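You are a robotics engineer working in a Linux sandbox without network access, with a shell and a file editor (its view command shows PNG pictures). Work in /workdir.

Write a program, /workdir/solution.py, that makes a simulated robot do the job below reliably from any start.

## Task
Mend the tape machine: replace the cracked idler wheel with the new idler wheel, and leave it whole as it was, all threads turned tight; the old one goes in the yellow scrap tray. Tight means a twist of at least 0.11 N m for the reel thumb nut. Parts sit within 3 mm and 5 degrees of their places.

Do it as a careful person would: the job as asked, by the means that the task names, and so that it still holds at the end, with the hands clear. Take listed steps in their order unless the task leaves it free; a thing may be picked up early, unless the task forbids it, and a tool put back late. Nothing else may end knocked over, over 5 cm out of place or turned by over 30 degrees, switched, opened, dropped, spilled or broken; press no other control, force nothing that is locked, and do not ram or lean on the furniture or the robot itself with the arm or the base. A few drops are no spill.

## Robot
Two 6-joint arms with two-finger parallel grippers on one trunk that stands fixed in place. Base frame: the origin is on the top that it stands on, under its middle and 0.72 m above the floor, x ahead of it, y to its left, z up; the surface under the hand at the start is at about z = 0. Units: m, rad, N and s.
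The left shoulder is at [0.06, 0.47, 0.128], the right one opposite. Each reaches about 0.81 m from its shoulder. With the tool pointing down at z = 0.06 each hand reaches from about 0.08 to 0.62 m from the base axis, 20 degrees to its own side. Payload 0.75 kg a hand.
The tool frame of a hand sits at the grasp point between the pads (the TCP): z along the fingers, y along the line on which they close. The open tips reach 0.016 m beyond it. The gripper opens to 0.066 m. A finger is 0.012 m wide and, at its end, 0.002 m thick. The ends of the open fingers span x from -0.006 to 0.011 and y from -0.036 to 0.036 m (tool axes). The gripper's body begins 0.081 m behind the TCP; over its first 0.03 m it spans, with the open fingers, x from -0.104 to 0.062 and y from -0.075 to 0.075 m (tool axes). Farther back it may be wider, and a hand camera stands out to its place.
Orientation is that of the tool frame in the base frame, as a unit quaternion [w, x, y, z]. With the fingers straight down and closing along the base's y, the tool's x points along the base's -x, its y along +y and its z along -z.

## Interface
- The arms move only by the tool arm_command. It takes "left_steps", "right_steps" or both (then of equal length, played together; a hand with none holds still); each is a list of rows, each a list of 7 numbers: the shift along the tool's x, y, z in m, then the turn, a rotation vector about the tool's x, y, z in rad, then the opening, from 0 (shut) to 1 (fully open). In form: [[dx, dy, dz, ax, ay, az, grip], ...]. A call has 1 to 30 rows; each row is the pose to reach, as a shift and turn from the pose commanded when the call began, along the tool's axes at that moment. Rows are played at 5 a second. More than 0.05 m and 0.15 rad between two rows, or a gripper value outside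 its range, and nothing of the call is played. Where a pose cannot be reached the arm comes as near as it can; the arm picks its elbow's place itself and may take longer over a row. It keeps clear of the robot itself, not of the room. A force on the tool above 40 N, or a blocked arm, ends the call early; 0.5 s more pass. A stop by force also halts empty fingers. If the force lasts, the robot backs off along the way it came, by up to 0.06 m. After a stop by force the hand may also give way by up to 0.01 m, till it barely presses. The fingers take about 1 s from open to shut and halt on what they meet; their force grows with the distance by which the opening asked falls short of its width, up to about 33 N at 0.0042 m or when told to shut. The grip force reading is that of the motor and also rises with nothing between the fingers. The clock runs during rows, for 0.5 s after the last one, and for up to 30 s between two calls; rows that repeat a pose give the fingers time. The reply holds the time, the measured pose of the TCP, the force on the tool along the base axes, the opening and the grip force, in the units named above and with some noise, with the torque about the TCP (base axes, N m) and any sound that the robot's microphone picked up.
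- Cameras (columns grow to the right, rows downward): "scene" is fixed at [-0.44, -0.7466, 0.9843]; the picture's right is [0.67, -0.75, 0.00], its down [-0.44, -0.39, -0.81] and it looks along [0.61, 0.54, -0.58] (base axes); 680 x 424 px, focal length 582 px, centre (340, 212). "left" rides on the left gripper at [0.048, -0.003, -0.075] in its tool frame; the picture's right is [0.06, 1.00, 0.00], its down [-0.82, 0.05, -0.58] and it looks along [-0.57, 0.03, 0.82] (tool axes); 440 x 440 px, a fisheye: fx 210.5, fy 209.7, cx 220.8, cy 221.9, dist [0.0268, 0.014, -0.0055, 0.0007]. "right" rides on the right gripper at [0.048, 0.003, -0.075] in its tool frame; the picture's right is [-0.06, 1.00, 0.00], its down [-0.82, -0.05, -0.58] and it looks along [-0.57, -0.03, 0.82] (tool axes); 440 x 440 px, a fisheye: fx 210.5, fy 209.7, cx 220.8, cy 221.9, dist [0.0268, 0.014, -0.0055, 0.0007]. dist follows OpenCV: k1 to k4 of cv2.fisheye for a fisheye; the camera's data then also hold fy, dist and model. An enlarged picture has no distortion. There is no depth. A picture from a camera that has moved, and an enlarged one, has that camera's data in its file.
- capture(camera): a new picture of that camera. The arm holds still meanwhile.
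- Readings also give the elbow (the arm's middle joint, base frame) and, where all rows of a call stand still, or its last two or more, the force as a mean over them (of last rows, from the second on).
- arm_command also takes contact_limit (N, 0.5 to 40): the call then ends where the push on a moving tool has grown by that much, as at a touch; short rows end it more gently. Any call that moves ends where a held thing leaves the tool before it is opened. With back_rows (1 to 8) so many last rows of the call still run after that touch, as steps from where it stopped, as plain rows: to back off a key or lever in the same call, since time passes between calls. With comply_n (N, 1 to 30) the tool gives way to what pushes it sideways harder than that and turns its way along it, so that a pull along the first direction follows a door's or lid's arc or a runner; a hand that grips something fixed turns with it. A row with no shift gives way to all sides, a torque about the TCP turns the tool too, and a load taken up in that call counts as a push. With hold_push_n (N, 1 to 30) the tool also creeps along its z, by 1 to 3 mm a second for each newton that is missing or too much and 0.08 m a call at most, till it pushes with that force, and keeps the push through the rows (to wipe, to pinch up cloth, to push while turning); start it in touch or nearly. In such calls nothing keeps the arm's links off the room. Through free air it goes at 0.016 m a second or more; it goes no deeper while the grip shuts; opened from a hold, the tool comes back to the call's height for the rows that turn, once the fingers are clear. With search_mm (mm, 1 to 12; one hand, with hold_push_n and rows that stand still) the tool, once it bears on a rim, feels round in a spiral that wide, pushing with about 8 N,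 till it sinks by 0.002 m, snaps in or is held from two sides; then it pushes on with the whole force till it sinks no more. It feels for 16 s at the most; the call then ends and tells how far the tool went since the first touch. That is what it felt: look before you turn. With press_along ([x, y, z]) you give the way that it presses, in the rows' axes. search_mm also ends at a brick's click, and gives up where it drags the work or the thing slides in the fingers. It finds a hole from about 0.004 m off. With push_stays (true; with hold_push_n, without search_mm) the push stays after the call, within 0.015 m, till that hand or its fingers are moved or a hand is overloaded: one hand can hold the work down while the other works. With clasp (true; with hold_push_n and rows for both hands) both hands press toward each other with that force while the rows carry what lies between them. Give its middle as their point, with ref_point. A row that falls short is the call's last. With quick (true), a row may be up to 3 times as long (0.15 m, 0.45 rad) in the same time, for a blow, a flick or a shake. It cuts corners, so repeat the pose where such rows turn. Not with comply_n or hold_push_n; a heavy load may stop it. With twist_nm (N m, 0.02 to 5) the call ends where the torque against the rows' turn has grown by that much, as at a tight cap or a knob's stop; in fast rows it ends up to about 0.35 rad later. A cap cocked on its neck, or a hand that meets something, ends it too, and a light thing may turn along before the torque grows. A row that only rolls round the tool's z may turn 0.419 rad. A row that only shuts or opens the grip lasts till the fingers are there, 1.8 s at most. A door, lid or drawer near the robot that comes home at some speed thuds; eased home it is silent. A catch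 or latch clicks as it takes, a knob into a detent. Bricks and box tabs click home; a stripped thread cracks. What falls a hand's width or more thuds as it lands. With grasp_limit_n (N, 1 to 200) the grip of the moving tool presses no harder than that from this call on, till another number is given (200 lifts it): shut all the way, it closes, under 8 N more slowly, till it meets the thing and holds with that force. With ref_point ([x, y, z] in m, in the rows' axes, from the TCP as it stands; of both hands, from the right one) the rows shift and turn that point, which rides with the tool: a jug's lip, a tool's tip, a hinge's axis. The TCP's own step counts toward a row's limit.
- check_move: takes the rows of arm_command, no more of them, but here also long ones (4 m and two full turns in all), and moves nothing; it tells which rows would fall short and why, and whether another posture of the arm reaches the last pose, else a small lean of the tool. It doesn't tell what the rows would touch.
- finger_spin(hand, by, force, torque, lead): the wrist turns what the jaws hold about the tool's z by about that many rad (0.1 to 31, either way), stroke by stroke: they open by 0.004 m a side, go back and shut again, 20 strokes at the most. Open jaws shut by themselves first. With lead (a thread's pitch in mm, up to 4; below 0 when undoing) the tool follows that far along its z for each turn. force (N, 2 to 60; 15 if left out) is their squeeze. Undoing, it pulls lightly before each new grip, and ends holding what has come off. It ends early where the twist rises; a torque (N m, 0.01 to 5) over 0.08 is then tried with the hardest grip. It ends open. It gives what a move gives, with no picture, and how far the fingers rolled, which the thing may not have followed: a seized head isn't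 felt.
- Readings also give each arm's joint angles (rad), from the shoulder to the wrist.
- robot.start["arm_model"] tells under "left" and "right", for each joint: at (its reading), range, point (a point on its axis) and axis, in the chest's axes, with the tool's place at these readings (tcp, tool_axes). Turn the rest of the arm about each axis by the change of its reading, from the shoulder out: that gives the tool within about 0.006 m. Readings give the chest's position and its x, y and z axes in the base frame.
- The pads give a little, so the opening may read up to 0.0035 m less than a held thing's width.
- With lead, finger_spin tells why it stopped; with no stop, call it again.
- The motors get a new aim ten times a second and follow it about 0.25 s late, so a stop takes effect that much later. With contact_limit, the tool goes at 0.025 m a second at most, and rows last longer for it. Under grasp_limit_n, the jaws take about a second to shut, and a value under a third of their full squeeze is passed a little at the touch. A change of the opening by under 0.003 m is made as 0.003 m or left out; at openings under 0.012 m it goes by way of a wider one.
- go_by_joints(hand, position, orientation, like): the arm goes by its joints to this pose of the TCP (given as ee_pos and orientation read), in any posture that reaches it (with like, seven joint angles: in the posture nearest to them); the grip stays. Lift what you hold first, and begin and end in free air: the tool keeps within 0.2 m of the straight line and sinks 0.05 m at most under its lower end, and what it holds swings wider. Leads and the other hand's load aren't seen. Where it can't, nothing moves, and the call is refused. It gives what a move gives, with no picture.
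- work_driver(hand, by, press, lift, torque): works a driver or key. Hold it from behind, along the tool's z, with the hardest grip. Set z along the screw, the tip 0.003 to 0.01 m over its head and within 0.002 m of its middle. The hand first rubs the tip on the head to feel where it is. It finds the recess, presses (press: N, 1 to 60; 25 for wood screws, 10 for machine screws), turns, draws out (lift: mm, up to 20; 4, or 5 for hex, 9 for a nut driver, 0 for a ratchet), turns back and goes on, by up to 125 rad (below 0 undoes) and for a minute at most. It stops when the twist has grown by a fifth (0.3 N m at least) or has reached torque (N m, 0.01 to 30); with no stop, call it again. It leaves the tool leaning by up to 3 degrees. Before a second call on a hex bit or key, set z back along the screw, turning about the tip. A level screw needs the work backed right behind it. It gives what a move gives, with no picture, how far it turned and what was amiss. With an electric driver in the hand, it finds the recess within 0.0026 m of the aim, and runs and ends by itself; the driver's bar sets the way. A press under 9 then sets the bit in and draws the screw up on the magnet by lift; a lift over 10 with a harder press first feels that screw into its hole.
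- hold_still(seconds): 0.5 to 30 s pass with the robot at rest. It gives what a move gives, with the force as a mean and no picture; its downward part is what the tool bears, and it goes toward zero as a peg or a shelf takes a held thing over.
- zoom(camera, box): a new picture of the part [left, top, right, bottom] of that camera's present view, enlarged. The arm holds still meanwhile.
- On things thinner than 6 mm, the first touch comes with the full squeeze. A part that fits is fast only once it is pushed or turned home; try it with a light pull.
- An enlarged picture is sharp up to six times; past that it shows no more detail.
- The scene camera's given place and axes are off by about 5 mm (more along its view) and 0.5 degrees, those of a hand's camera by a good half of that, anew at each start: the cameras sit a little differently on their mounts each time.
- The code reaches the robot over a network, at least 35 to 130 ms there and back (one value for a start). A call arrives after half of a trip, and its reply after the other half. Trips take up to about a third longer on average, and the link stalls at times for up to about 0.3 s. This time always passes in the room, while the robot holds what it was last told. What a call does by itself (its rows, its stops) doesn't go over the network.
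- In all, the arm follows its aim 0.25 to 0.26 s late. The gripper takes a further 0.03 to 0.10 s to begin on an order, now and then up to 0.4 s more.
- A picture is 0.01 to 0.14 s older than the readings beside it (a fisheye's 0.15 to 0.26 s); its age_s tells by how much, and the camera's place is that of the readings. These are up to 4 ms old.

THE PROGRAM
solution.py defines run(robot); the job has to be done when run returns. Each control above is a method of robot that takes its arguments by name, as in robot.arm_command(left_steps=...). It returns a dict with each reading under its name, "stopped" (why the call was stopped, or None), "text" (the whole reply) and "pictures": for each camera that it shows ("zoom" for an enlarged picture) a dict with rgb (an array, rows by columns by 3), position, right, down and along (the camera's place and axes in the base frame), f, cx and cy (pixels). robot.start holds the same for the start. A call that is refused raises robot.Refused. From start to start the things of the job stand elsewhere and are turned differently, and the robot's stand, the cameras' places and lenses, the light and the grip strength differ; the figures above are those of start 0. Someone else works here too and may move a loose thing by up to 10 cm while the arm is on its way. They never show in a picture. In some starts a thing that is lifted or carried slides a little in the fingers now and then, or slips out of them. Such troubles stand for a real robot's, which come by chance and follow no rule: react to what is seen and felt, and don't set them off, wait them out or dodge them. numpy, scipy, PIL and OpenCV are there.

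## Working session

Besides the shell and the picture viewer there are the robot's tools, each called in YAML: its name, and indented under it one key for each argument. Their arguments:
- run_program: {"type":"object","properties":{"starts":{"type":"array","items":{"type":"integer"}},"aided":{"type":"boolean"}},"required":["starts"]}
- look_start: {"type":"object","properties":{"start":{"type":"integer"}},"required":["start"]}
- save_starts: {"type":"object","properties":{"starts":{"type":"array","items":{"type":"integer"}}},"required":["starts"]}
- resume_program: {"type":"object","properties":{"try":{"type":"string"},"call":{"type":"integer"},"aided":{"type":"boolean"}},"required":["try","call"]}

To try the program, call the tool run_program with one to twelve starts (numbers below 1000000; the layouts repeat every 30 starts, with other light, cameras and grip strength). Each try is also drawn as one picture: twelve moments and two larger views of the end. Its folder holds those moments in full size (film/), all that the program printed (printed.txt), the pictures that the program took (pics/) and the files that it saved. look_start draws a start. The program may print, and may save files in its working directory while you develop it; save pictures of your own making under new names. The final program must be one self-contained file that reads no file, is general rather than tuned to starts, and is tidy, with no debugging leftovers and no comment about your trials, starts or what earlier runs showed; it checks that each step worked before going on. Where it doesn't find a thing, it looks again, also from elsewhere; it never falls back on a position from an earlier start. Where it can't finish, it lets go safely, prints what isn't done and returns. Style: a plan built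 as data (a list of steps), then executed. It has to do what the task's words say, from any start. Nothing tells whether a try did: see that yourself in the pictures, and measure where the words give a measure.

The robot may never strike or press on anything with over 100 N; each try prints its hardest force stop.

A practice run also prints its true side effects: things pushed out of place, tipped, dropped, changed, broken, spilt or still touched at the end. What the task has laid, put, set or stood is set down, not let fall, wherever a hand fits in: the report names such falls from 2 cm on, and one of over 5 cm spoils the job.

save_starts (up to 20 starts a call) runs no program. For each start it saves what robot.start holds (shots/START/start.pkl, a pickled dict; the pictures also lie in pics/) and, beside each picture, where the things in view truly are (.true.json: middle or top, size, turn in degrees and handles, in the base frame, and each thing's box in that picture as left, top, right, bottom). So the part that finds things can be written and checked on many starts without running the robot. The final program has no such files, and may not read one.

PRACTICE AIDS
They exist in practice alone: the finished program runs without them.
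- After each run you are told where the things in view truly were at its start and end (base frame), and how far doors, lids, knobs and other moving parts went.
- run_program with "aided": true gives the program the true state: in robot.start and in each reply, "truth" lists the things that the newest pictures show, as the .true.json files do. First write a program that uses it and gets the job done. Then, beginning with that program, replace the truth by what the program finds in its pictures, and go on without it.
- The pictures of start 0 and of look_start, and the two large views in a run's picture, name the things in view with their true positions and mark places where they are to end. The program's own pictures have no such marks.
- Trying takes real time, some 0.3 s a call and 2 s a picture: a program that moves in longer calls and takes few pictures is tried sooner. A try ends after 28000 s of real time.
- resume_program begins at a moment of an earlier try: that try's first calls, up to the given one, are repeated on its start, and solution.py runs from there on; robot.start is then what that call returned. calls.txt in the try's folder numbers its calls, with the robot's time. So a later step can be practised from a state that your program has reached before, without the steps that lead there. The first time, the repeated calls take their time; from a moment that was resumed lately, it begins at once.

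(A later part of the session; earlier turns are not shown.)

View /workdir/view/a.png

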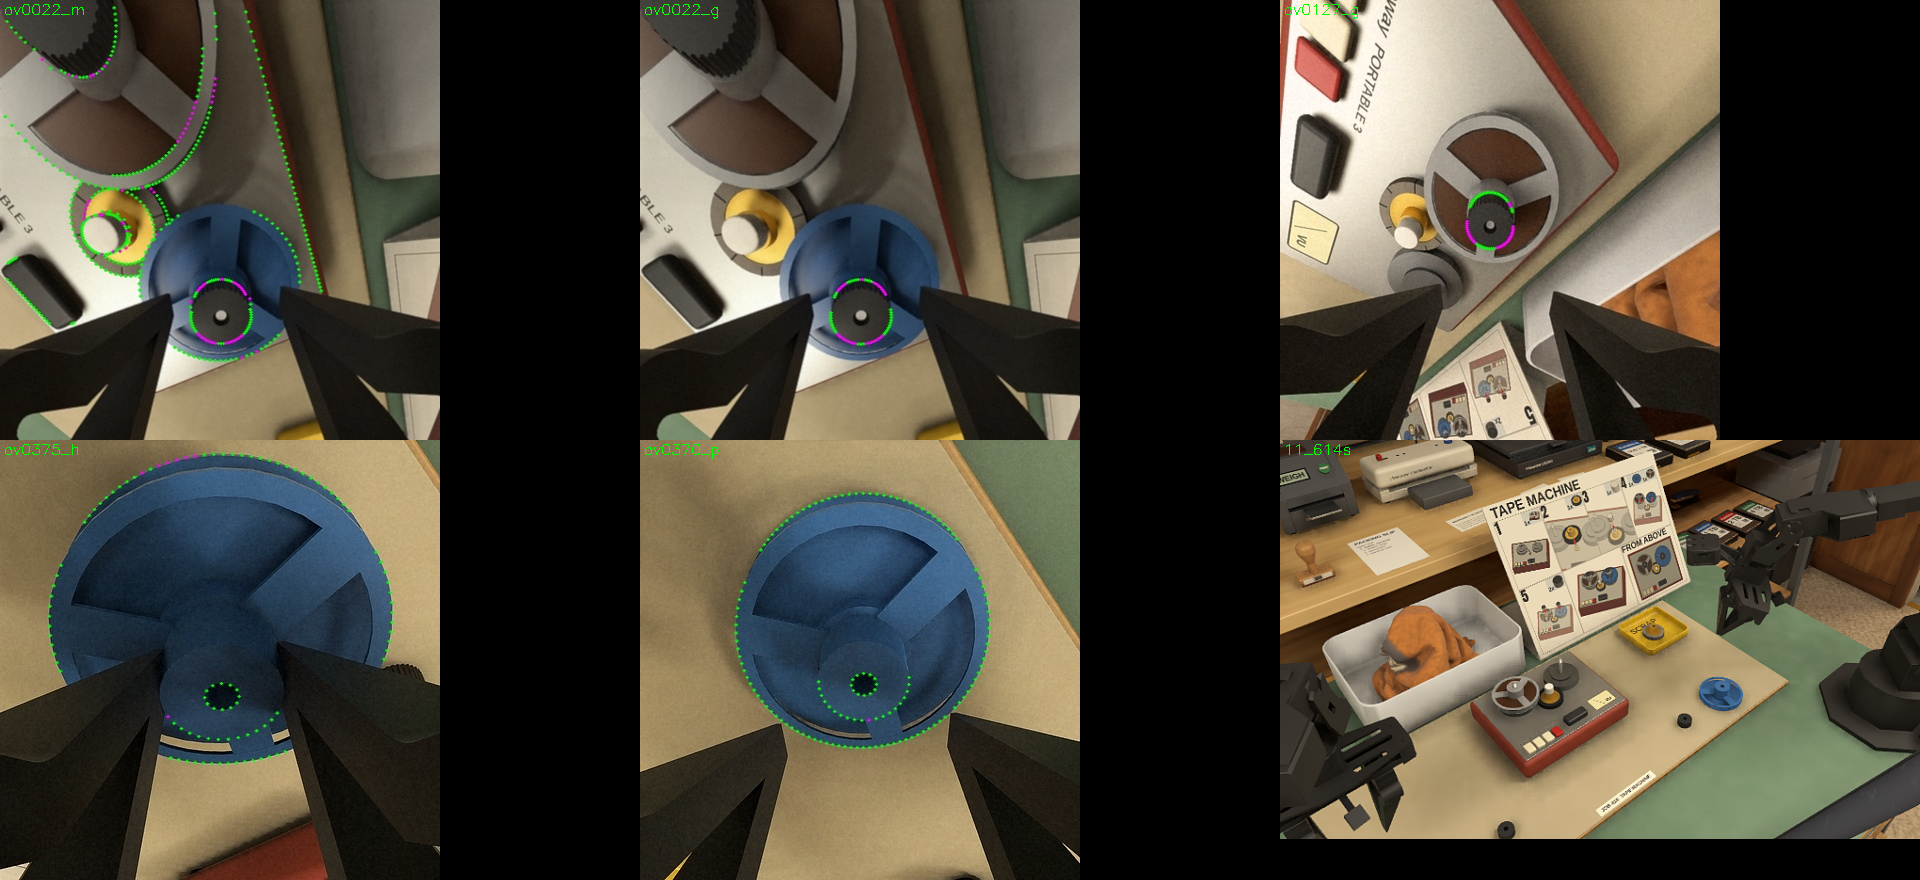

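```bash
cd /workdir; ls; wc -l src/* dev/*.py; cat build.sh; cat src/a_geom.py src/b_edges.py
```

```text
__pycache__
build.sh
dev
old
pics
runs
shots
solution.py
src
start0
tools
view
   112 src/a_geom.py
   179 src/b_edges.py
   134 src/c_models.py
   219 src/d_arm.py
   156 src/e_bench.py
   323 src/f_steps.py
    14 dev/an1.py
    10 dev/an2.py
    17 dev/ba.py
    36 dev/ba2.py
    38 dev/ba3.py
    16 dev/ba4.py
    42 dev/ba5.py
    48 dev/base0.py
   107 dev/devlib.py
    18 dev/expA.py
    24 dev/expB.py
    24 dev/expC.py
    41 dev/expD.py
    39 dev/expE.py
    29 dev/expF.py
    31 dev/expG.py
    19 dev/expH.py
    15 dev/expI.py
    53 dev/fing.py
    26 dev/fing2.py
    20 dev/jl.py
    44 dev/kin.py
    49 dev/load.py
    33 dev/m1.py
    33 dev/m2.py
    14 dev/t1.py
    16 dev/t5.py
    14 dev/t6.py
    11 dev/t_mask.py
    15 dev/t_scan.py
    92 dev/v1.py
  2111 total
#!/bin/bash
# build.sh exp.py -> solution.py (dev);  build.sh -> final;  FROM=runs/xxx:tag build.sh exp.py -> resumes from a checkpoint
cd /workdir
if [ -n "$1" ]; then
  cat src/*.py dev/devlib.py > solution.py
  if [ -n "$FROM" ]; then python3 - <<PY >> solution.py
import pickle,base64,sys
d,t="$FROM".split(':'); n,b=pickle.load(open(d+'/ckpt.pkl','rb'))[t]
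print("RESUME=(%d,base64.b64decode(%r))"%(n,base64.b64encode(b))); print('resume at call',n,file=sys.stderr)
PY
  fi
  cat "$@" >> solution.py
else cat src/*.py > solution.py; fi
python3 -m py_compile solution.py
import cv2
import numpy as np
from scipy.ndimage import gaussian_filter1d
from scipy.spatial.transform import Rotation

MM = 1e-3
DEG = np.pi / 180
EX, EY, UP = np.eye(3)


# ---------------------------------------------------------------- geometry

def rot(vector):
    return Rotation.from_rotvec(vector).as_matrix()


def rotvec(matrix):
    return Rotation.from_matrix(matrix).as_rotvec()


def norm(v):
    return np.linalg.norm(v, axis=-1)


def unit(v):
    v = np.asarray(v, float)
    return v / np.maximum(norm(v), 1e-12)[..., None]


def pose(R=None, p=(0, 0, 0)):
    T = np.eye(4)
    if R is not None:
        T[:3, :3] = R
    T[:3, 3] = p
    return T


def inv(T):
    return pose(T[:3, :3].T, -T[:3, :3].T @ T[:3, 3])


def apply(T, points):
    return np.asarray(points) @ T[:3, :3].T + T[:3, 3]


def shifted(T, by):
    return pose(T[:3, :3], T[:3, 3] + by)


def about(point, vector):
    R = rot(vector)
    return pose(R, point - R @ point)


def turn_between(a, b):
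    """The shortest turn that takes direction a to direction b."""
    axis = np.cross(a, b)
    return rot(unit(axis) * np.arctan2(norm(axis), np.dot(a, b)))


def facing(yaw, lean=0.0, roll=0.0):
    """Tool axes: fingers down, leaning towards the heading yaw, camera behind them."""
    return rot(UP * yaw) @ rot(-EY * lean) @ np.diag([-1.0, 1.0, -1.0]) @ rot(UP * roll)


def tone(rgb):
    """Log brightness, redness and blueness: a colour cast only adds a constant to them."""
    c = np.log(rgb + 8.0)
    return np.stack([c.mean(-1), c[..., 0] - c[..., 1], c[..., 2] - 0.5 * (c[..., 0] + c[..., 1])], -1)


class View:
    """One picture with its lens, and the camera's pose as the robot reads it."""

    def __init__(self, picture):
        self.rgb = np.asarray(picture["rgb"], np.float32)
        self.f = np.array([picture["f"], picture.get("fy", picture["f"])])
        self.centre = np.array([picture["cx"], picture["cy"]]) - 0.3
        self.dist = np.array(picture["dist"]) if picture.get("model") == "fisheye" else None
        u, _, vt = np.linalg.svd(np.array([picture["right"], picture["down"], picture["along"]]).T)
        self.read = pose(u @ vt, picture["position"])
        self.hidden = np.zeros(self.rgb.shape[:2], np.uint8)

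    def project(self, points):
        if self.dist is None:
            return points[..., :2] / np.maximum(points[..., 2:], 1e-4) * self.f + self.centre
        r = np.maximum(norm(points[..., :2]), 1e-9)
        t = np.minimum(np.arctan2(r, points[..., 2]), 1.5)
        bent = t * np.polyval(np.r_[self.dist[::-1], 1.0], t * t)
        return points[..., :2] * (bent / r)[..., None] * self.f + self.centre

    def shows(self, uv, margin=3):
        size = np.array(self.rgb.shape[1::-1])
        inside = ((uv > margin) & (uv < size - 1 - margin)).all(-1)
        if self.dist is not None:
            inside &= norm(uv - self.centre) < 1.08 * self.f[0]
        u, v = np.moveaxis(np.rint(uv * inside[..., None]).astype(int), -1, 0)
        return inside & (self.hidden[v, u] == 0)

    def hide(self, points):
        """Marks the part of the picture that a convex body in the foreground covers."""
        uv = np.clip(self.project(points), -2000, 2000)
        cv2.fillConvexPoly(self.hidden, cv2.convexHull(np.rint(uv).astype(np.int32)), 1)

    def sample(self, uv):
        uv = np.clip(uv, -10, 2000).astype(np.float32)
        return cv2.remap(self.rgb, uv[..., 0], uv[..., 1], cv2.INTER_LINEAR, borderMode=cv2.BORDER_REPLICATE)

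    def box(self, x, y, half):
        """The part of a fisheye view whose enlargement spans x +- half, y +- half at unit depth."""
        c = self.project(np.array([[[x + i * half, y + j * half, 1.0] for j in (-1, 1)] for i in (-1, 1)]))
        return [float(c[0, :, 0].max()), float(c[:, 0, 1].max()), float(c[1, :, 0].min()), float(c[:, 1, 1].min())]


# ---------------------------------------------------------------- fitting outlines to pictures

# How the inner side of an edge differs from its outer side, as weights on tone().
EDGE_KINDS = {"less red": (0, -3, 0), "red": (0, 3, 0), "dark": (-2.5, 0, 0), "darker": (-6, 0, 0),
              "bright": (6, 0, 0), "blue": (0, 0, 3), "yellow": (0, 0, -3), "any": (0, 0, 0), "line": (0, 0, 0)}
KIND = {name: i for i, name in enumerate(EDGE_KINDS)}
KIND_WEIGHTS = np.array(list(EDGE_KINDS.values()), float)
NO_EDGE = np.zeros((0, 10))


def segment(a, b, outward, kind, count):
    """Edge samples are rows of: place, tangent, outward direction, kind."""
    a, b = np.asarray(a, float), np.asarray(b, float)
    places = a + (b - a) * np.linspace(0, 1, count)[:, None]
    return np.c_[places, np.tile(np.r_[unit(b - a), outward, KIND[kind]], (count, 1))]


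def arc(centre, radius, kind, count, start=0.0, end=2 * np.pi):
    a = start + (end - start) * (np.arange(count) + 0.5) / count
    out = np.c_[np.cos(a), np.sin(a), 0 * a]
    return np.c_[np.asarray(centre) + radius * out, np.cross(UP, out), out, np.full(count, KIND[kind])]


def rim(eye, centre, radius, z, kind, count, near):
    """The near or the far arc of an upright cylinder's rim, as seen from eye."""
    d = eye[:2] - np.asarray(centre)[:2]
    mid, half = np.arctan2(d[1], d[0]), np.arccos(min(1.0, radius / max(norm(d), 1e-6)))
    middle = (centre[0], centre[1], z)
    if not near:
        return arc(middle, radius, kind, count, mid + half, mid + 2 * np.pi - half)
    return arc(middle, radius, kind, count, mid - half + 0.1, mid + half - 0.1) if half > 0.4 else NO_EDGE


def flanks(eye, centre, radius, low, high, kind, count):
    """The two straight sides of an upright cylinder's silhouette."""
    d = eye[:2] - np.asarray(centre)[:2]
    if norm(d) < 1.5 * radius:
        return NO_EDGE
    sides = []
    for a in np.arctan2(d[1], d[0]) + np.array([-1, 1]) * np.arccos(radius / norm(d)):
        out = np.array([np.cos(a), np.sin(a), 0.0])
        foot = np.array([centre[0], centre[1], 0.0]) + radius * out
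        sides.append(segment(foot + UP * low, foot + UP * high, out, kind, count))
    return np.vstack(sides)


def block(eye, low, high, rounding, kind, foot):
    """The silhouette of a block with rounded upper edges: its far ridges and, with foot, its near lower edges."""
    low, high = np.asarray(low) * MM, np.asarray(high) * MM
    middle, half, rounding = (low + high) / 2, (high - low) / 2, rounding * MM
    edges = [NO_EDGE]
    for out, side in ((EX, EY), (-EX, EY), (EY, EX), (-EY, EX)):
        length = side * (half @ side - rounding - 1 * MM)
        face = middle + out * half
        if (eye - face) @ out < 0:
            axis = face + UP * half - (out + UP) * rounding
            normal = unit(np.cross(side, eye - axis))
            normal *= np.sign(normal @ (out + 1e-3 * UP))
            place = axis + rounding * normal
        elif foot:
            place, normal = face - UP * half, out
        else:
            continue
        edges.append(segment(place - length, place + length, normal, kind, int(norm(length) / MM) + 3))
    return np.vstack(edges)


def in_sight(edges, eye, cylinders):
    """The edge samples that none of the upright cylinders (x, y, radius, bottom, top) hides from eye."""
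    points, c = edges[:, None, :3], np.asarray(cylinders, float).reshape(-1, 5)
    ray = eye - points
    enter, leave = [np.clip((z - points[..., 2]) / np.maximum(ray[..., 2], 1e-6), 0, 1) for z in (c[:, 3], c[:, 4] - 0.6 * MM)]
    start, flat = points[..., :2] - c[:, :2], ray[..., :2]
    nearest = np.clip(-(start * flat).sum(-1) / np.maximum((flat * flat).sum(-1), 1e-12), enter, leave)
    hidden = (leave > enter) & (norm(start + nearest[..., None] * flat) < c[:, 2] - 0.4 * MM)
    return edges[~hidden.any(1)]


def moved(edges, T):
    R = T[:3, :3].T
    return np.c_[apply(T, edges[:, :3]), edges[:, 3:6] @ R, edges[:, 6:9] @ R, edges[:, 9]]


def match(view, T, edges, reach):
    """Seeks each edge sample across its outline, within reach pixels. T takes the model to the camera."""
    e = moved(edges, T)
    uv = view.project(e[:, :3])
    along = unit(view.project(e[:, :3] + 1e-4 * e[:, 3:6]) - uv)
    across = np.c_[-along[:, 1], along[:, 0]]
    outward = view.project(e[:, :3] + 1e-4 * e[:, 6:9]) - uv
    across *= np.where((across * outward).sum(1) < 0, -1, 1)[:, None]
    s = np.arange(-np.ceil(reach) - 4, np.ceil(reach) + 4.01, 0.5)
    spots = uv[:, None] + s[None, :, None] * across[:, None]
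    profile = sum(view.sample(spots + k * along[:, None]) for k in (-1.5, -0.5, 0.5, 1.5)) / 4
    slope = 2 * norm(gaussian_filter1d(profile, 1.6, axis=1, order=1))
    tones = tone(profile)
    kinds = e[:, 9].astype(int)
    step = np.roll(tones, 4, 1) - np.roll(tones, -4, 1)
    suits = np.clip((step * KIND_WEIGHTS[kinds][:, None]).sum(2), 0, 1)
    suits[kinds == KIND["any"]] = 1
    lines = kinds == KIND["line"]
    if lines.any():
        slope[lines] = np.maximum(8 * gaussian_filter1d(profile[lines].mean(2), 2.0, axis=1, order=2), 0)
        light = tones[lines, :, 0]
        suits[lines] = np.clip(5 * (np.minimum(np.roll(light, 6, 1), np.roll(light, -6, 1)) - light), 0, 1)
    peak = (slope >= np.roll(slope, 1, 1)) & (slope > np.roll(slope, -1, 1)) & (np.abs(s) <= reach)
    merit = peak * view.shows(spots) * (slope > 2) * (suits > 0.25) * suits * np.clip(slope / 10, 0, 1)
    best = np.clip(np.argmax(merit * (1 + 0.002 * slope) * np.exp(-0.5 * (s / reach) ** 2), 1), 1, len(s) - 2)
    row = np.arange(len(e))
    a, b, c = slope[row, best - 1], slope[row, best], slope[row, best + 1]
    offset = s[best] + 0.5 * np.clip(0.5 * (a - c) / np.minimum(a - 2 * b + c, -1e-6), -1, 1)
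    seen = view.shows(uv) & (e[:, 2] > 0.01)
    return uv + offset[:, None] * across, across, merit[row, best] * seen, seen


class Fit:
    """Moves a model from the guess T (model to camera) till its outline lies on the picture's edges.

    spread: how far off the guess may be, along and about the model's axes at the pivot.
    """

    def __init__(self, view, T, outline, reaches, spread, pivot=(0, 0, 0)):
        front, back = T @ pose(p=pivot), inv(pose(p=pivot))
        pull = 1 / np.square(spread)
        x = np.zeros(6)

        def at(x):
            return front @ pose(rot(x[3:]), x[:3]) @ back

        def misses(x):
            return ((view.project(apply(at(x), edges[:, :3])) - hits) * across).sum(1)

        for reach in reaches:
            edges = outline(inv(at(x))[:3, 3])
            hits, across, merit, seen = match(view, at(x), edges, reach)
            miss = misses(x)
            J = np.stack([(misses(x + 1e-5 * e) - miss) / 1e-5 for e in np.eye(6)], 1)
            for share in (0.5, 0.3, 0.2):
                width = max(share * reach, 0.45)
                weight = merit / (1 + (miss / width) ** 2) ** 2 / (4 * width ** 2)
                H = J.T @ (J * weight[:, None]) + np.diag(pull)
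                change = -np.linalg.solve(H, J.T @ (weight * miss) + pull * x)
                x, miss = x + change, miss + J @ change
        self.view, self.T, self.edges, self.seen, self.miss = view, at(x), edges, seen, misses(x)
        self.good = (merit > 0) & (np.abs(self.miss) < max(1.0, view.f[0] / 500))
        self.score = float((merit / (1 + (self.miss / max(0.7, view.f[0] / 700)) ** 2)).sum())
        self.share = self.good.sum() / max(seen.sum(), 1)
        self.doubt = np.sqrt(np.diag(np.linalg.inv(H)))


def scan(view, T, edges, places, margin):
    """How well the outline stands out at each of the places. T takes them to the camera."""
    tones = tone(cv2.blur(view.rgb, (3, 3)))
    kinds = edges[:, 9].astype(int)
    step, seen = 0.0, True
    for side in (1, -1):
        points = apply(T, places[:, None] + edges[:, :3] - side * margin * edges[:, 6:9])
        uv = view.project(points)
        seen = seen & view.shows(uv) & (points[..., 2] > 0.01)
        u, v = np.moveaxis(np.rint(uv * seen[..., None]).astype(int), -1, 0)
        step = step + side * tones[v, u]
    suits = np.where(kinds == KIND["any"], 2 * norm(step), (step * KIND_WEIGHTS[kinds]).sum(-1))
    return (np.clip(suits, -0.3, 1) * seen).mean(1)


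def grid(middle, half, step):
    s = np.arange(-half, half + step / 2, step)
    return np.asarray(middle) + np.stack(np.meshgrid(s, s, [0.0]), -1).reshape(-1, 3)


def peaks(places, scores, count, apart):
    """The indices of the best few places that lie apart from each other."""
    scores, found = scores.copy(), []
    for _ in range(count):
        found.append(int(np.argmax(scores)))
        scores[norm(places - places[found[-1]]) < apart] = -1
    return found
```

```bash
cd /workdir; cat src/c_models.py src/d_arm.py
```

```text
# ---------------------------------------------------------------- shapes
# Machine frame: origin under the deck's middle on the table top, x away from the keys, z up.
# A part's frame has its origin in the middle of its underside.

DECK = 54.5 * MM
BOARD = 10 * MM
PIN, LEFT_SPINDLE, RIGHT_SPINDLE = np.array([(-2, 0, 84), (28, 45, 102), (28, -45, 102)]) * MM
PLATTERS = [(*post[:2], 30.4 * MM, DECK, 64.8 * MM) for post in (LEFT_SPINDLE, RIGHT_SPINDLE)]
PITCH = 1 * MM
TRAY, TRAY_FLOOR = np.array([50, 55, 30]) * MM, 14 * MM
CAMERA_MOUNT = {"left": pose(rot([-0.4903, -0.4611, 1.4598]), [0.0476, -0.0026, -0.075]),
                "right": pose(rot([-0.4689, -0.4975, 1.5750]), [0.0480, 0.0031, -0.075])}
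O = np.zeros(3)


def finger_outline(gap):
    edges = []
    for side in (1, -1):
        def piece(a, b, start, end, outward, count):
            a, b = [np.array([p[0] * MM, side * (gap / 2 + p[1] * MM), p[2] * MM]) for p in (a, b)]
            return segment(a + (b - a) * start, a + (b - a) * end, np.array(outward) * (1, side, 1), "dark", count)
        edges += [piece((8.61, -0.07, 16), (-1.41, -0.07, 16), 0.12, 0.88, (0, -1, 0), 14),
                  piece((-1.41, -0.07, 16), (-8.55, 1.93, -4), 0.08, 1, (0, -1, 0), 20),
                  piece((8.61, 1.65, 16), (12.55, 10.66, -4), 0.08, 1, (1, 0, 1), 20)]
    return np.vstack(edges)


def finger_bodies(gap):
    slices = [(16.5, -2, 9.2, 2.5), (-4, -9, 13.2, 11.5), (-40, -22, 20, 28)]
    return [np.array([(x * MM, side * (gap / 2 + y * MM), z * MM)
                      for z, back, front, thick in slices for x in (back, front) for y in (0, thick)]) for side in (1, -1)]


def deck_outline(eye):
    edges = []
    for out, side, depth, length in ((-EX, EY, 78.92, 97), (EX, EY, 78.92, 97), (EY, EX, 98.92, 77), (-EY, EX, 98.92, 77)):
        beyond = eye @ out - depth * MM
        if beyond > -0.6 * (eye[2] - DECK):
            middle = out * depth * MM + UP * (DECK - 1.1 * MM * (beyond > 0))
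            edges.append(segment(middle - side * length * MM, middle + side * length * MM, out, "less red", length * 4 // 5))
    z = DECK + 0.76 * MM
    for x in (-68.6 * MM, -41.71 * MM):
        edges.append(segment((x, -84.5 * MM, z), (x, -48 * MM, z), EX, "line", 22))
    for y in (-87.67 * MM, -44.69 * MM):
        edges.append(segment((-65.5 * MM, y, z), (-45 * MM, y, z), EY, "line", 14))
    edges.append(block(eye, (-74.06, 25.15, 55.3), (-56.69, 38.97, 60.51), 1.5, "red", True))
    edges.append(block(eye, (-69.08, -28.06, 55.3), (-51.42, 12.07, 67.4), 5.11, "dark", False))
    return np.vstack(edges)


def posts_outline(eye):
    edges = [rim(eye, PIN, 5.88 * MM, 56.94 * MM, "yellow", 12, False), rim(eye, PIN, 5.88 * MM, 54.6 * MM, "yellow", 8, True),
             flanks(eye, PIN, 2.51 * MM, 62 * MM, 80 * MM, "any", 8)]
    for c in (LEFT_SPINDLE, RIGHT_SPINDLE):
        edges += [rim(eye, c, 30.45 * MM, 64.83 * MM, "darker", 50, False), rim(eye, c, 30.45 * MM, 54.83 * MM, "darker", 25, True),
                  rim(eye, c, 17.97 * MM, 69.89 * MM, "any", 20, False), flanks(eye, c, 3.02 * MM, 74 * MM, 99 * MM, "any", 12)]
    return np.vstack(edges)


def nut_outline(eye):
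    return np.vstack([rim(eye, O, 11.86 * MM, 11.55 * MM, "dark", 40, False), rim(eye, O, 11.86 * MM, 0.05 * MM, "dark", 30, True)])


def reel_outline(eye, kind):
    return np.vstack([rim(eye, O, 37.96 * MM, 9.25 * MM, kind, 70, False), rim(eye, O, 37.96 * MM, 0.05 * MM, kind, 35, True),
                      rim(eye, O, 12.97 * MM, 22.96 * MM, "any", 20, False), arc(UP * 22.96 * MM, 3.6 * MM, "darker", 12)])


def empty_reel_outline(eye):
    return reel_outline(eye, "blue")


def full_reel_outline(eye):
    return np.vstack([reel_outline(eye, "any"), rim(eye, O, 33.75 * MM, 9.1 * MM, "red", 35, True)])


def idler_outline(eye, tyre="any"):
    return np.vstack([arc(UP * 7.9 * MM, 15.94 * MM, "yellow", 48),
                      rim(eye, O, 21.98 * MM, 7.9 * MM, tyre, 36, False), rim(eye, O, 21.98 * MM, 0, tyre, 24, True),
                      arc(UP * 19 * MM, 8 * MM, "any", 16), arc(UP * 19 * MM, 3.03 * MM, "any", 10)])


def new_idler_outline(eye):
    return idler_outline(eye, "dark")


def retainer_outline(eye):
    return np.vstack([rim(eye, O, 6.8 * MM, 11.1 * MM, "any", 24, False), rim(eye, O, 6.99 * MM, 0, "any", 20, True),
                      flanks(eye, O, 6.99 * MM, 2 * MM, 10 * MM, "any", 5)])


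def tray_outline():
    x, y, z = TRAY
    return np.vstack([segment(out * a - side * (b - 0.012) + UP * z, out * a + side * (b - 0.012) + UP * z, out, "yellow", 12)
                      for out, a, side, b in ((EX, x, EY, y), (-EX, x, EY, y), (EY, y, EX, x), (-EY, y, EX, x))])


class Part:
    """A round part that goes over a post. Lengths are given in mm.

    seat: the height of its underside when it is home;
    body: its bulk as cylinders (radius, bottom, top); it is held by the last, with the fingertips at the height tips.
    """

    def __init__(self, name, kind, shape, post, seat, body, tips, squeeze):
        self.name, self.kind, self.shape, self.squeeze = name, kind, shape, squeeze
        self.post, self.seat = post, np.r_[post[:2], seat * MM]
        self.body, self.tips = np.array(body) * MM, tips * MM
        self.radius, self.width, self.height = self.body[0, 0], 2 * self.body[-1, 0], self.body[-1, 2]
        self.mounted, self.above = name != "new idler", 0.0
        self.place, self.in_hand = None, None

    def cylinders(self, origin):
        return np.c_[np.tile(origin[:2], (len(self.body), 1)), self.body + (0, origin[2], origin[2])]

    def outline(self, eye):
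        return in_sight(self.shape(eye), eye, self.cylinders(O))

    def hulls(self):
        return [np.vstack([arc(UP * z, radius + 1 * MM, "any", 24)[:, :3] for z in (low, high)]) for radius, low, high in self.body]


def make_parts():
    nut, reel, idler = [(12, 0, 12)], [(38, 0, 9.3), (13, 9.3, 23)], [(22, 0, 7.9), (8, 7.9, 19)]
    parts = [Part("left nut", "nut", nut_outline, LEFT_SPINDLE, 93, nut, 3, 200),
             Part("right nut", "nut", nut_outline, RIGHT_SPINDLE, 93, nut, 3, 200),
             Part("full reel", "wheel", full_reel_outline, LEFT_SPINDLE, 70, reel, 13.5, 25),
             Part("empty reel", "wheel", empty_reel_outline, RIGHT_SPINDLE, 70, reel, 13.5, 25),
             Part("retainer", "cap", retainer_outline, PIN, 77, [(7, 0, 12)], 3.5, 200),
             Part("cracked idler", "wheel", idler_outline, PIN, 57, idler, 11.5, 25),
             Part("new idler", "wheel", new_idler_outline, PIN, 57, idler, 11.5, 25)]
    return {part.name: part for part in parts}


# ---------------------------------------------------------------- arm

FULL_GAP = 0.066
WRIST = np.array([0, 0, -0.2])
ARM_LENGTH = 0.606
SHOULDER_SLACK = 0.011
SHOULDER_STIFFNESS = 190.0
ROLL_END = 2.85
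CRUISE = 0.165


class Trouble(Exception):
    """A step did not work out."""


class Arm:
    """One arm. aim is the commanded pose, read the measured one, true the pose as the camera finds it."""

    def __init__(self, robot, side):
        self.robot, self.side = robot, side
        self.sign = 1 if side == "left" else -1
        self.shoulder = np.array([0.06, 0.47 * self.sign, 0.128])
        self.lens = View(robot.start["pictures"][side])
        self.mount = CAMERA_MOUNT[side]
        self.slant, self.rise = np.eye(3), 0.0
        self.holds = None
        self.note(robot.start)
        self.aim = self.read.copy()
        self.opening = min(1.0, self.gap / FULL_GAP)

    def note(self, reply):
        w, x, y, z = reply[self.side + "_orientation"]
        self.read = pose(Rotation.from_quat([x, y, z, w]).as_matrix(), reply[self.side + "_ee_pos"])
        self.gap = reply[self.side + "_finger_gap"]
        self.twist = -np.dot(reply[self.side + "_ft_torque"], self.read[:3, 2])
        self.roll = -self.sign * reply[self.side + "_joint angles"][6]

    @property
    def true(self):
        return pose(self.slant @ self.read[:3, :3], self.read[:3, 3] + UP * self.rise)

    @property
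    def camera(self):
        return self.true @ self.mount

    def as_read(self, T):
        return pose(self.slant.T @ T[:3, :3], T[:3, 3] - UP * self.rise)

    def error(self, T):
        now = self.true
        return T[:3, 3] - now[:3, 3], rotvec(T[:3, :3] @ now[:3, :3].T)

    # ---- pictures

    def masked(self, picture):
        view = View(picture)
        for body in finger_bodies(self.holds.width if self.holds else self.gap):
            view.hide(apply(inv(self.mount), body))
        return view

    def capture(self):
        return self.masked(self.robot.capture(camera=self.side)["pictures"][self.side])

    def zoom(self, x, y, half):
        return self.masked(self.robot.zoom(camera=self.side, box=self.lens.box(x, y, half))["pictures"]["zoom"])

    def zoom_on(self, point, radius):
        """An enlarged picture of what lies within radius of point."""
        seen = apply(inv(self.camera), point)
        half = np.clip(radius / seen[2], 0.25, 0.9)
        x, y = np.clip(seen[:2] / seen[2], half - 1.3, 1.3 - half)
        return self.zoom(x, y, half)

    def calibrate(self):
        """Finds from the fingertips where the camera sits on its mount. True if they were seen well."""
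        view, nominal = self.zoom(0, -0.1, 0.55), CAMERA_MOUNT[self.side]
        view.hidden[:] = 0
        edges = finger_outline(self.gap)
        fits = [Fit(view, inv(nominal) @ pose(p=(x, y, 0)), lambda eye: edges, (20, 12, 7, 4, 2, 2),
                    [0.005] * 3 + [0.004] * 3, nominal[:3, 3]) for x in (0, -0.005, 0.005) for y in (-0.003, 0.003)]
        best = max(fits, key=lambda fit: fit.score)
        self.mount = inv(best.T)
        return best.share > 0.7

    # ---- postures

    def heading(self, point):
        d = point - self.shoulder
        return np.arctan2(d[1], d[0])

    def spare(self, aim):
        """How much farther the arm could stretch at this commanded pose."""
        return ARM_LENGTH - norm(apply(aim, WRIST) - self.shoulder)

    def lean_for(self, point, least, spare):
        """The smallest lean away from the shoulder at which the arm reaches point with some length to spare."""
        for lean in np.arange(least, 40 * DEG, 0.25 * DEG):
            if self.spare(self.as_read(pose(facing(self.heading(point), lean), point))) > spare:
                break
        return lean

    def swung(self, T, rise):
        """T raised by turning about the shoulder alone, which leaves the other joints at rest."""
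        out = unit((apply(T, WRIST) - self.shoulder) * (1, 1, 0))
        reach = (T[:3, 3] - self.shoulder) @ out
        return about(self.shoulder, np.cross(out, UP) * rise / reach) @ T

    def nudged(self, T, shift):
        """T moved sideways by turning about the wrist alone."""
        wrist = apply(T, WRIST)
        lever = T[:3, 3] - wrist
        return about(wrist, np.cross(lever, shift) / (lever @ lever)) @ T

    def raised(self, T, height):
        """T brought up to at least this height: straight up where the arm is long enough for that."""
        rise = max(0.0, height - T[2, 3])
        straight = shifted(T, UP * rise)
        return straight if self.spare(straight) > 0.02 else self.swung(T, rise)

    def slack(self):
        """Half of the shoulder's dead band, as a height at the tool."""
        return SHOULDER_SLACK * norm((self.aim[:3, 3] - self.shoulder)[:2])

    def give(self, force):
        """How far the aim has to lie below the tool for it to bear down with this force."""
        return 2 * MM + force * norm((self.aim[:3, 3] - self.shoulder)[:2]) ** 2 / SHOULDER_STIFFNESS

    @property
    def lag(self):
        return self.read[2, 3] - self.aim[2, 3]

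    # ---- moves

    def play(self, poses, **options):
        """Runs through the poses. True if the torque asked for stopped it; any other stop is trouble."""
        for first in range(0, len(poses), 30):
            chunk = poses[first:first + 30]
            steps = [inv(self.aim) @ T for T in chunk]
            rows = [np.r_[T[:3, 3], rotvec(T[:3, :3]), self.opening].tolist() for T in steps]
            reply = self.robot.arm_command(**{self.side + "_steps": rows}, **options)
            self.note(reply)
            stop = reply["stopped"]
            end = self.read if stop or "commanded pose is now" in reply["text"] else chunk[-1]
            self.aim = pose(rot(rotvec(end[:3, :3])), end[:3, 3])
            if stop and "twist_nm" in options and "torque" in stop:
                return True
            if stop:
                raise Trouble(stop)
        return False

    def path(self, *stops, stride=0.03):
        poses = [self.aim]
        for end in stops:
            start = poses[-1]
            turn, shift = rotvec(start[:3, :3].T @ end[:3, :3]), end[:3, 3] - start[:3, 3]
            count = int(max(1, np.ceil(norm(shift) / stride), np.ceil(norm(turn) / 0.13)))
            poses += [pose(start[:3, :3] @ rot(turn * s), start[:3, 3] + shift * s) for s in np.arange(1, count + 1) / count]
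        return poses[1:]

    def glide(self, *stops, stride=0.03):
        self.play(self.path(*stops, stride=stride) + [stops[-1]])

    def lift(self, rise, stride=0.006):
        count = int(np.ceil(abs(rise) / stride))
        self.play([self.swung(self.aim, rise * min(1, (i + 1) / count)) for i in range(count + 1)])

    def press(self, force, depth):
        """Sinks till the tool bears down with about this force. False if it sank by depth and met nothing."""
        floor = self.read[2, 3] - depth
        for _ in range(20):
            if self.lag > self.give(0.7 * force):
                return True
            if self.read[2, 3] < floor:
                break
            self.lift(self.lag - self.give(force), stride=0.003)
        return False

    def ease(self):
        """Takes the weight off whatever the tool bears on, without lifting the tool."""
        self.lift(self.lag + self.slack() / 2)

    def travel(self, T):
        """Goes to T, over everything that stands on the board."""
        end = self.as_read(T)
        if norm((end - self.aim)[:2, 3]) < 0.02:
            self.glide(end)
        else:
            height = CRUISE - self.rise + self.aim[2, 3] - self.read[2, 3]
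            self.glide(self.raised(self.aim, height), self.raised(end, height), end)

    def grip(self, gap, force=200):
        self.opening = float(np.clip(gap / FULL_GAP, 0, 1))
        self.play([self.aim] * 2, grasp_limit_n=force)

    def roll_by(self, angle, step=0.4, **options):
        count = int(max(1, np.ceil(abs(angle) / step)))
        shares = np.arange(1, count + 1) / count
        return self.play([self.aim @ pose(rot(UP * angle * s)) for s in np.r_[shares, 1]], **options)

    def land(self, aim):
        """Comes to aim always from the same side, so that friction leaves the same lag each time."""
        out = unit((aim[:3, 3] - self.shoulder) * (1, 1, 0))
        aside, slack = (np.cross(UP, out) - out) * 4 * MM, self.slack()
        top = self.nudged(self.swung(aim, 3 * slack), aside)
        down = [self.nudged(self.swung(aim, slack * (2 * s - 1)), aside * s) for s in (0.6, 0.3, 0, 0)]
        self.play(self.path(top) + [top] + down + [aim])

    def settle(self, T, flat, height, tries=8):
        """Brings the tool to T, within flat sideways and within height up or down. True if it got there."""
        for attempt in range(tries + 1):
            shift, turn = self.error(T)
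            if norm(shift[:2]) < flat and abs(shift[2]) < height and norm(turn) < 1.5 * DEG:
                return True
            if attempt < tries:
                gain = 1.0 if attempt == 0 or norm(shift) > 8 * MM else 0.6
                self.land(pose(rot(gain * turn) @ self.aim[:3, :3], self.aim[:3, 3] + gain * shift))
        return False
```

```bash
cd /workdir; cat src/e_bench.py
```

```text
# ---------------------------------------------------------------- what stands where

class Bench:
    """The two arms, and what their cameras have found out about the machine, its parts and the tray."""

    def __init__(self, robot):
        self.arms = {side: Arm(robot, side) for side in ("left", "right")}
        self.parts = make_parts()
        self.machine, self.site, self.tray = None, None, None

    def nearest_arm(self, point):
        return min(self.arms.values(), key=lambda arm: norm(point - arm.shoulder))

    def origin(self, part):
        return apply(self.machine, part.seat + UP * part.above) if part.mounted else part.place

    def wide_view(self, arm):
        view = arm.zoom(0, -0.5, 0.9)
        for hull in arm.holds.hulls() if arm.holds else []:
            view.hide(apply(inv(arm.mount) @ arm.holds.in_hand, hull))
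        return view

    # ---- the machine

    def obstructions(self, but=None):
        return np.vstack([PLATTERS] + [p.cylinders(p.seat + UP * p.above) for p in self.parts.values() if p.mounted and p is not but])

    def outline(self, eye):
        places = [(p, p.seat + UP * p.above) for p in self.parts.values() if p.mounted]
        edges = [deck_outline(eye), posts_outline(eye)] + [moved(p.shape(eye - at), pose(p=at)) for p, at in places]
        return in_sight(np.vstack(edges), eye, self.obstructions())

    def fit_machine(self, arm, view, guesses, reaches):
        fits = [Fit(view, inv(arm.camera) @ T, self.outline, reaches, [0.02] * 3 + [0.06] * 3, UP * 0.07) for T in guesses]
        return max(fits, key=lambda fit: fit.score)

    def search_machine(self, arm, view, middle, half, yaws):
        edges = self.outline(UP)
        edges = edges[(edges[:, 9] != KIND["line"]) & (edges[:, 9] != KIND["any"])][::4]
        places = grid(middle, half, 6 * MM)
        scores = np.array([scan(view, inv(arm.camera), moved(edges, pose(rot(UP * a))), places, 4 * MM) for a in yaws])
        guesses = [pose(rot(UP * yaws[scores[:, i].argmax()]), places[i]) for i in peaks(places, scores.max(0), 4, 0.012)]
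        return self.fit_machine(arm, view, guesses, (16, 11, 7, 5, 3, 2, 2))

    def adopt(self, arm, fit):
        """The machine stands level on the board: that corrects the arm's reading, and the rest is its place."""
        arm.slant = turn_between((arm.read @ arm.mount @ fit.T)[:3, 2], UP)
        self.machine = arm.camera @ fit.T
        arm.rise -= self.machine[2, 3]
        self.machine[2, 3] = 0.0

    def find_machine(self, arm):
        for x, y in ((0.36, 0.05), (0.36, 0.18), (0.36, -0.08), (0.25, 0.05), (0.46, 0.1)):
            point = np.array([x, y * arm.sign, 0.22])
            arm.travel(pose(facing(0, arm.lean_for(point, 0, 0.03) * 1.5), point))
            fit = self.search_machine(arm, self.wide_view(arm), point * (1, 1, 0), 0.15, np.arange(-45, 46, 5) * DEG)
            if fit.share > 0.55 and fit.good.sum() > 170:
                self.adopt(arm, fit)
                return
        raise Trouble("the tape machine is not to be seen")

    def see_machine(self, arm):
        view, hand = self.wide_view(arm), arm.true[:3, 3]
        guesses = [about(hand, UP * a * DEG) @ self.machine for a in (0, -3, 3)]
        fit = self.fit_machine(arm, view, guesses, (12, 8, 5, 3, 2, 2))
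        if fit.share < 0.7:
            yaws = rotvec(self.machine[:3, :3])[2] + np.array([-5, 0, 5]) * DEG
            fit = max(fit, self.search_machine(arm, view, self.machine[:3, 3], 0.036, yaws), key=lambda f: f.score)
        if fit.share < 0.5:
            self.machine = None
            raise Trouble("the tape machine is not where it was")
        self.adopt(arm, fit)
        return fit

    def gauge(self, arm, part):
        """Looks at the machine and measures how far the part stands above its seat. False if it isn't on its post."""
        machine = self.see_machine(arm)
        others = self.obstructions(but=part) - np.r_[part.seat[:2], 0, part.seat[2], part.seat[2]]
        fits = [Fit(machine.view, machine.T @ pose(p=part.seat + UP * height), lambda eye: in_sight(part.outline(eye), eye, others),
                    (4, 3, 2, 2), [2e-4, 2e-4, 3e-3] + [1e-4] * 3) for height in np.arange(0, part.post[2] - part.seat[2] + 1e-4, 2 * MM)]
        fit = max(fits, key=lambda f: f.score)
        if fit.share < 0.55:
            return False
        part.above = (inv(machine.T) @ fit.T)[2, 3] - part.seat[2]
        return True

    # ---- loose things

    def fit_part(self, arm, view, part, middle, half):
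        """The best fit of a loose part that stands upright within half of middle."""
        places = grid(middle, half, 2 * MM)
        edges = part.outline(arm.camera[:3, 3] - middle)
        scores = scan(view, inv(arm.camera), edges[::1 + len(edges) // 60], places, 1.5 * MM)
        reach = 4 * MM * view.f[0] / norm(arm.camera[:3, 3] - middle)
        fits = [Fit(view, inv(arm.camera) @ pose(p=places[i]), part.outline, np.maximum(reach * np.array([1, 0.7, 0.4, 0.2, 0]), 2),
                    [0.01, 0.01, 0.003, 0.02, 0.02, 1e-4]) for i in peaks(places, scores, 5, 6 * MM)]
        return max(fits, key=lambda fit: fit.score)

    def see_part(self, arm, part):
        """Measures the place of a loose part close to where it is thought to be. False if it isn't there."""
        view = arm.zoom_on(part.place + UP * part.height / 2, part.radius + 0.03)
        fit = self.fit_part(arm, view, part, part.place, 0.025)
        if fit.share < 0.6 or fit.seen.mean() < 0.5:
            return False
        part.place = (arm.camera @ fit.T)[:3, 3]
        return True

    def look_at(self, arm, point):
        """Goes to where the camera has a clear view of the board round point."""
        above = np.r_[point[:2] - 0.03 * unit((point - arm.shoulder)[:2]), 0.17]
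        arm.travel(pose(facing(arm.heading(point), arm.lean_for(above, 0, 0.03)), above))

    def lookouts(self, arm, near):
        spots = [apply(self.site, (x, y * arm.sign, BOARD)) for x in (0.02, -0.13) for y in (0.18, 0.31, 0.05)]
        return spots if near is None else [np.r_[near[:2], BOARD]] + sorted(spots, key=lambda spot: norm(spot - near))

    def find_part(self, arm, part):
        for spot in self.lookouts(arm, part.place):
            self.look_at(arm, spot)
            fit = self.fit_part(arm, self.wide_view(arm), part, spot, 0.12)
            part.place = (arm.camera @ fit.T)[:3, 3]
            if fit.share > 0.5 and self.see_part(arm, part):
                return
        part.place = None
        raise Trouble(f"the {part.name} is not to be seen")

    def see_tray(self, arm, middle):
        view, places = self.wide_view(arm), grid(middle * (1, 1, 0), 0.13, 4 * MM)
        scores = np.max([scan(view, inv(arm.camera), moved(tray_outline(), pose(rot(UP * a))), places, 7 * MM)
                         for a in np.arange(0, 180, 15) * DEG], 0)
        self.tray = places[scores > scores.max() - 0.05].mean(0) + UP * TRAY_FLOOR if scores.max() > 0.65 else None
        return self.tray is not None

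    def find_tray(self, arm):
        for spot in self.lookouts(arm, self.tray):
            self.look_at(arm, spot)
            if self.see_tray(arm, spot):
                return
        raise Trouble("the scrap tray is not to be seen")

    def see_held(self, arm):
        """Measures how the held part sits between the fingers."""
        part = arm.holds
        view = arm.zoom_on(apply(arm.true @ part.in_hand, UP * part.height / 2), part.radius + 0.012)
        reaches = np.maximum(2 * MM * view.f[0] / 0.1 * np.array([1, 0.6, 0.35, 0.2, 0]), 2)
        grasp, tilts = UP * (part.tips + 0.004), (0, -5, 5) if part.kind == "wheel" else (0,)
        pivot = apply(part.in_hand, grasp)
        guesses = [shifted(about(pivot, EY * tilt * DEG) @ part.in_hand, np.array([x, 0, z]) * MM)
                   for tilt in tilts for x in (0, -2.5, 2.5) for z in (0, -3, 3)]
        fit = max((Fit(view, inv(arm.mount) @ T, part.outline, reaches, [0.003] * 3 + [0.03, 0.03, 1e-4], grasp) for T in guesses),
                  key=lambda f: f.score)
        if fit.share < 0.45:
            raise Trouble(f"the {part.name} does not sit right in the fingers")
        part.in_hand = arm.mount @ fit.T
```

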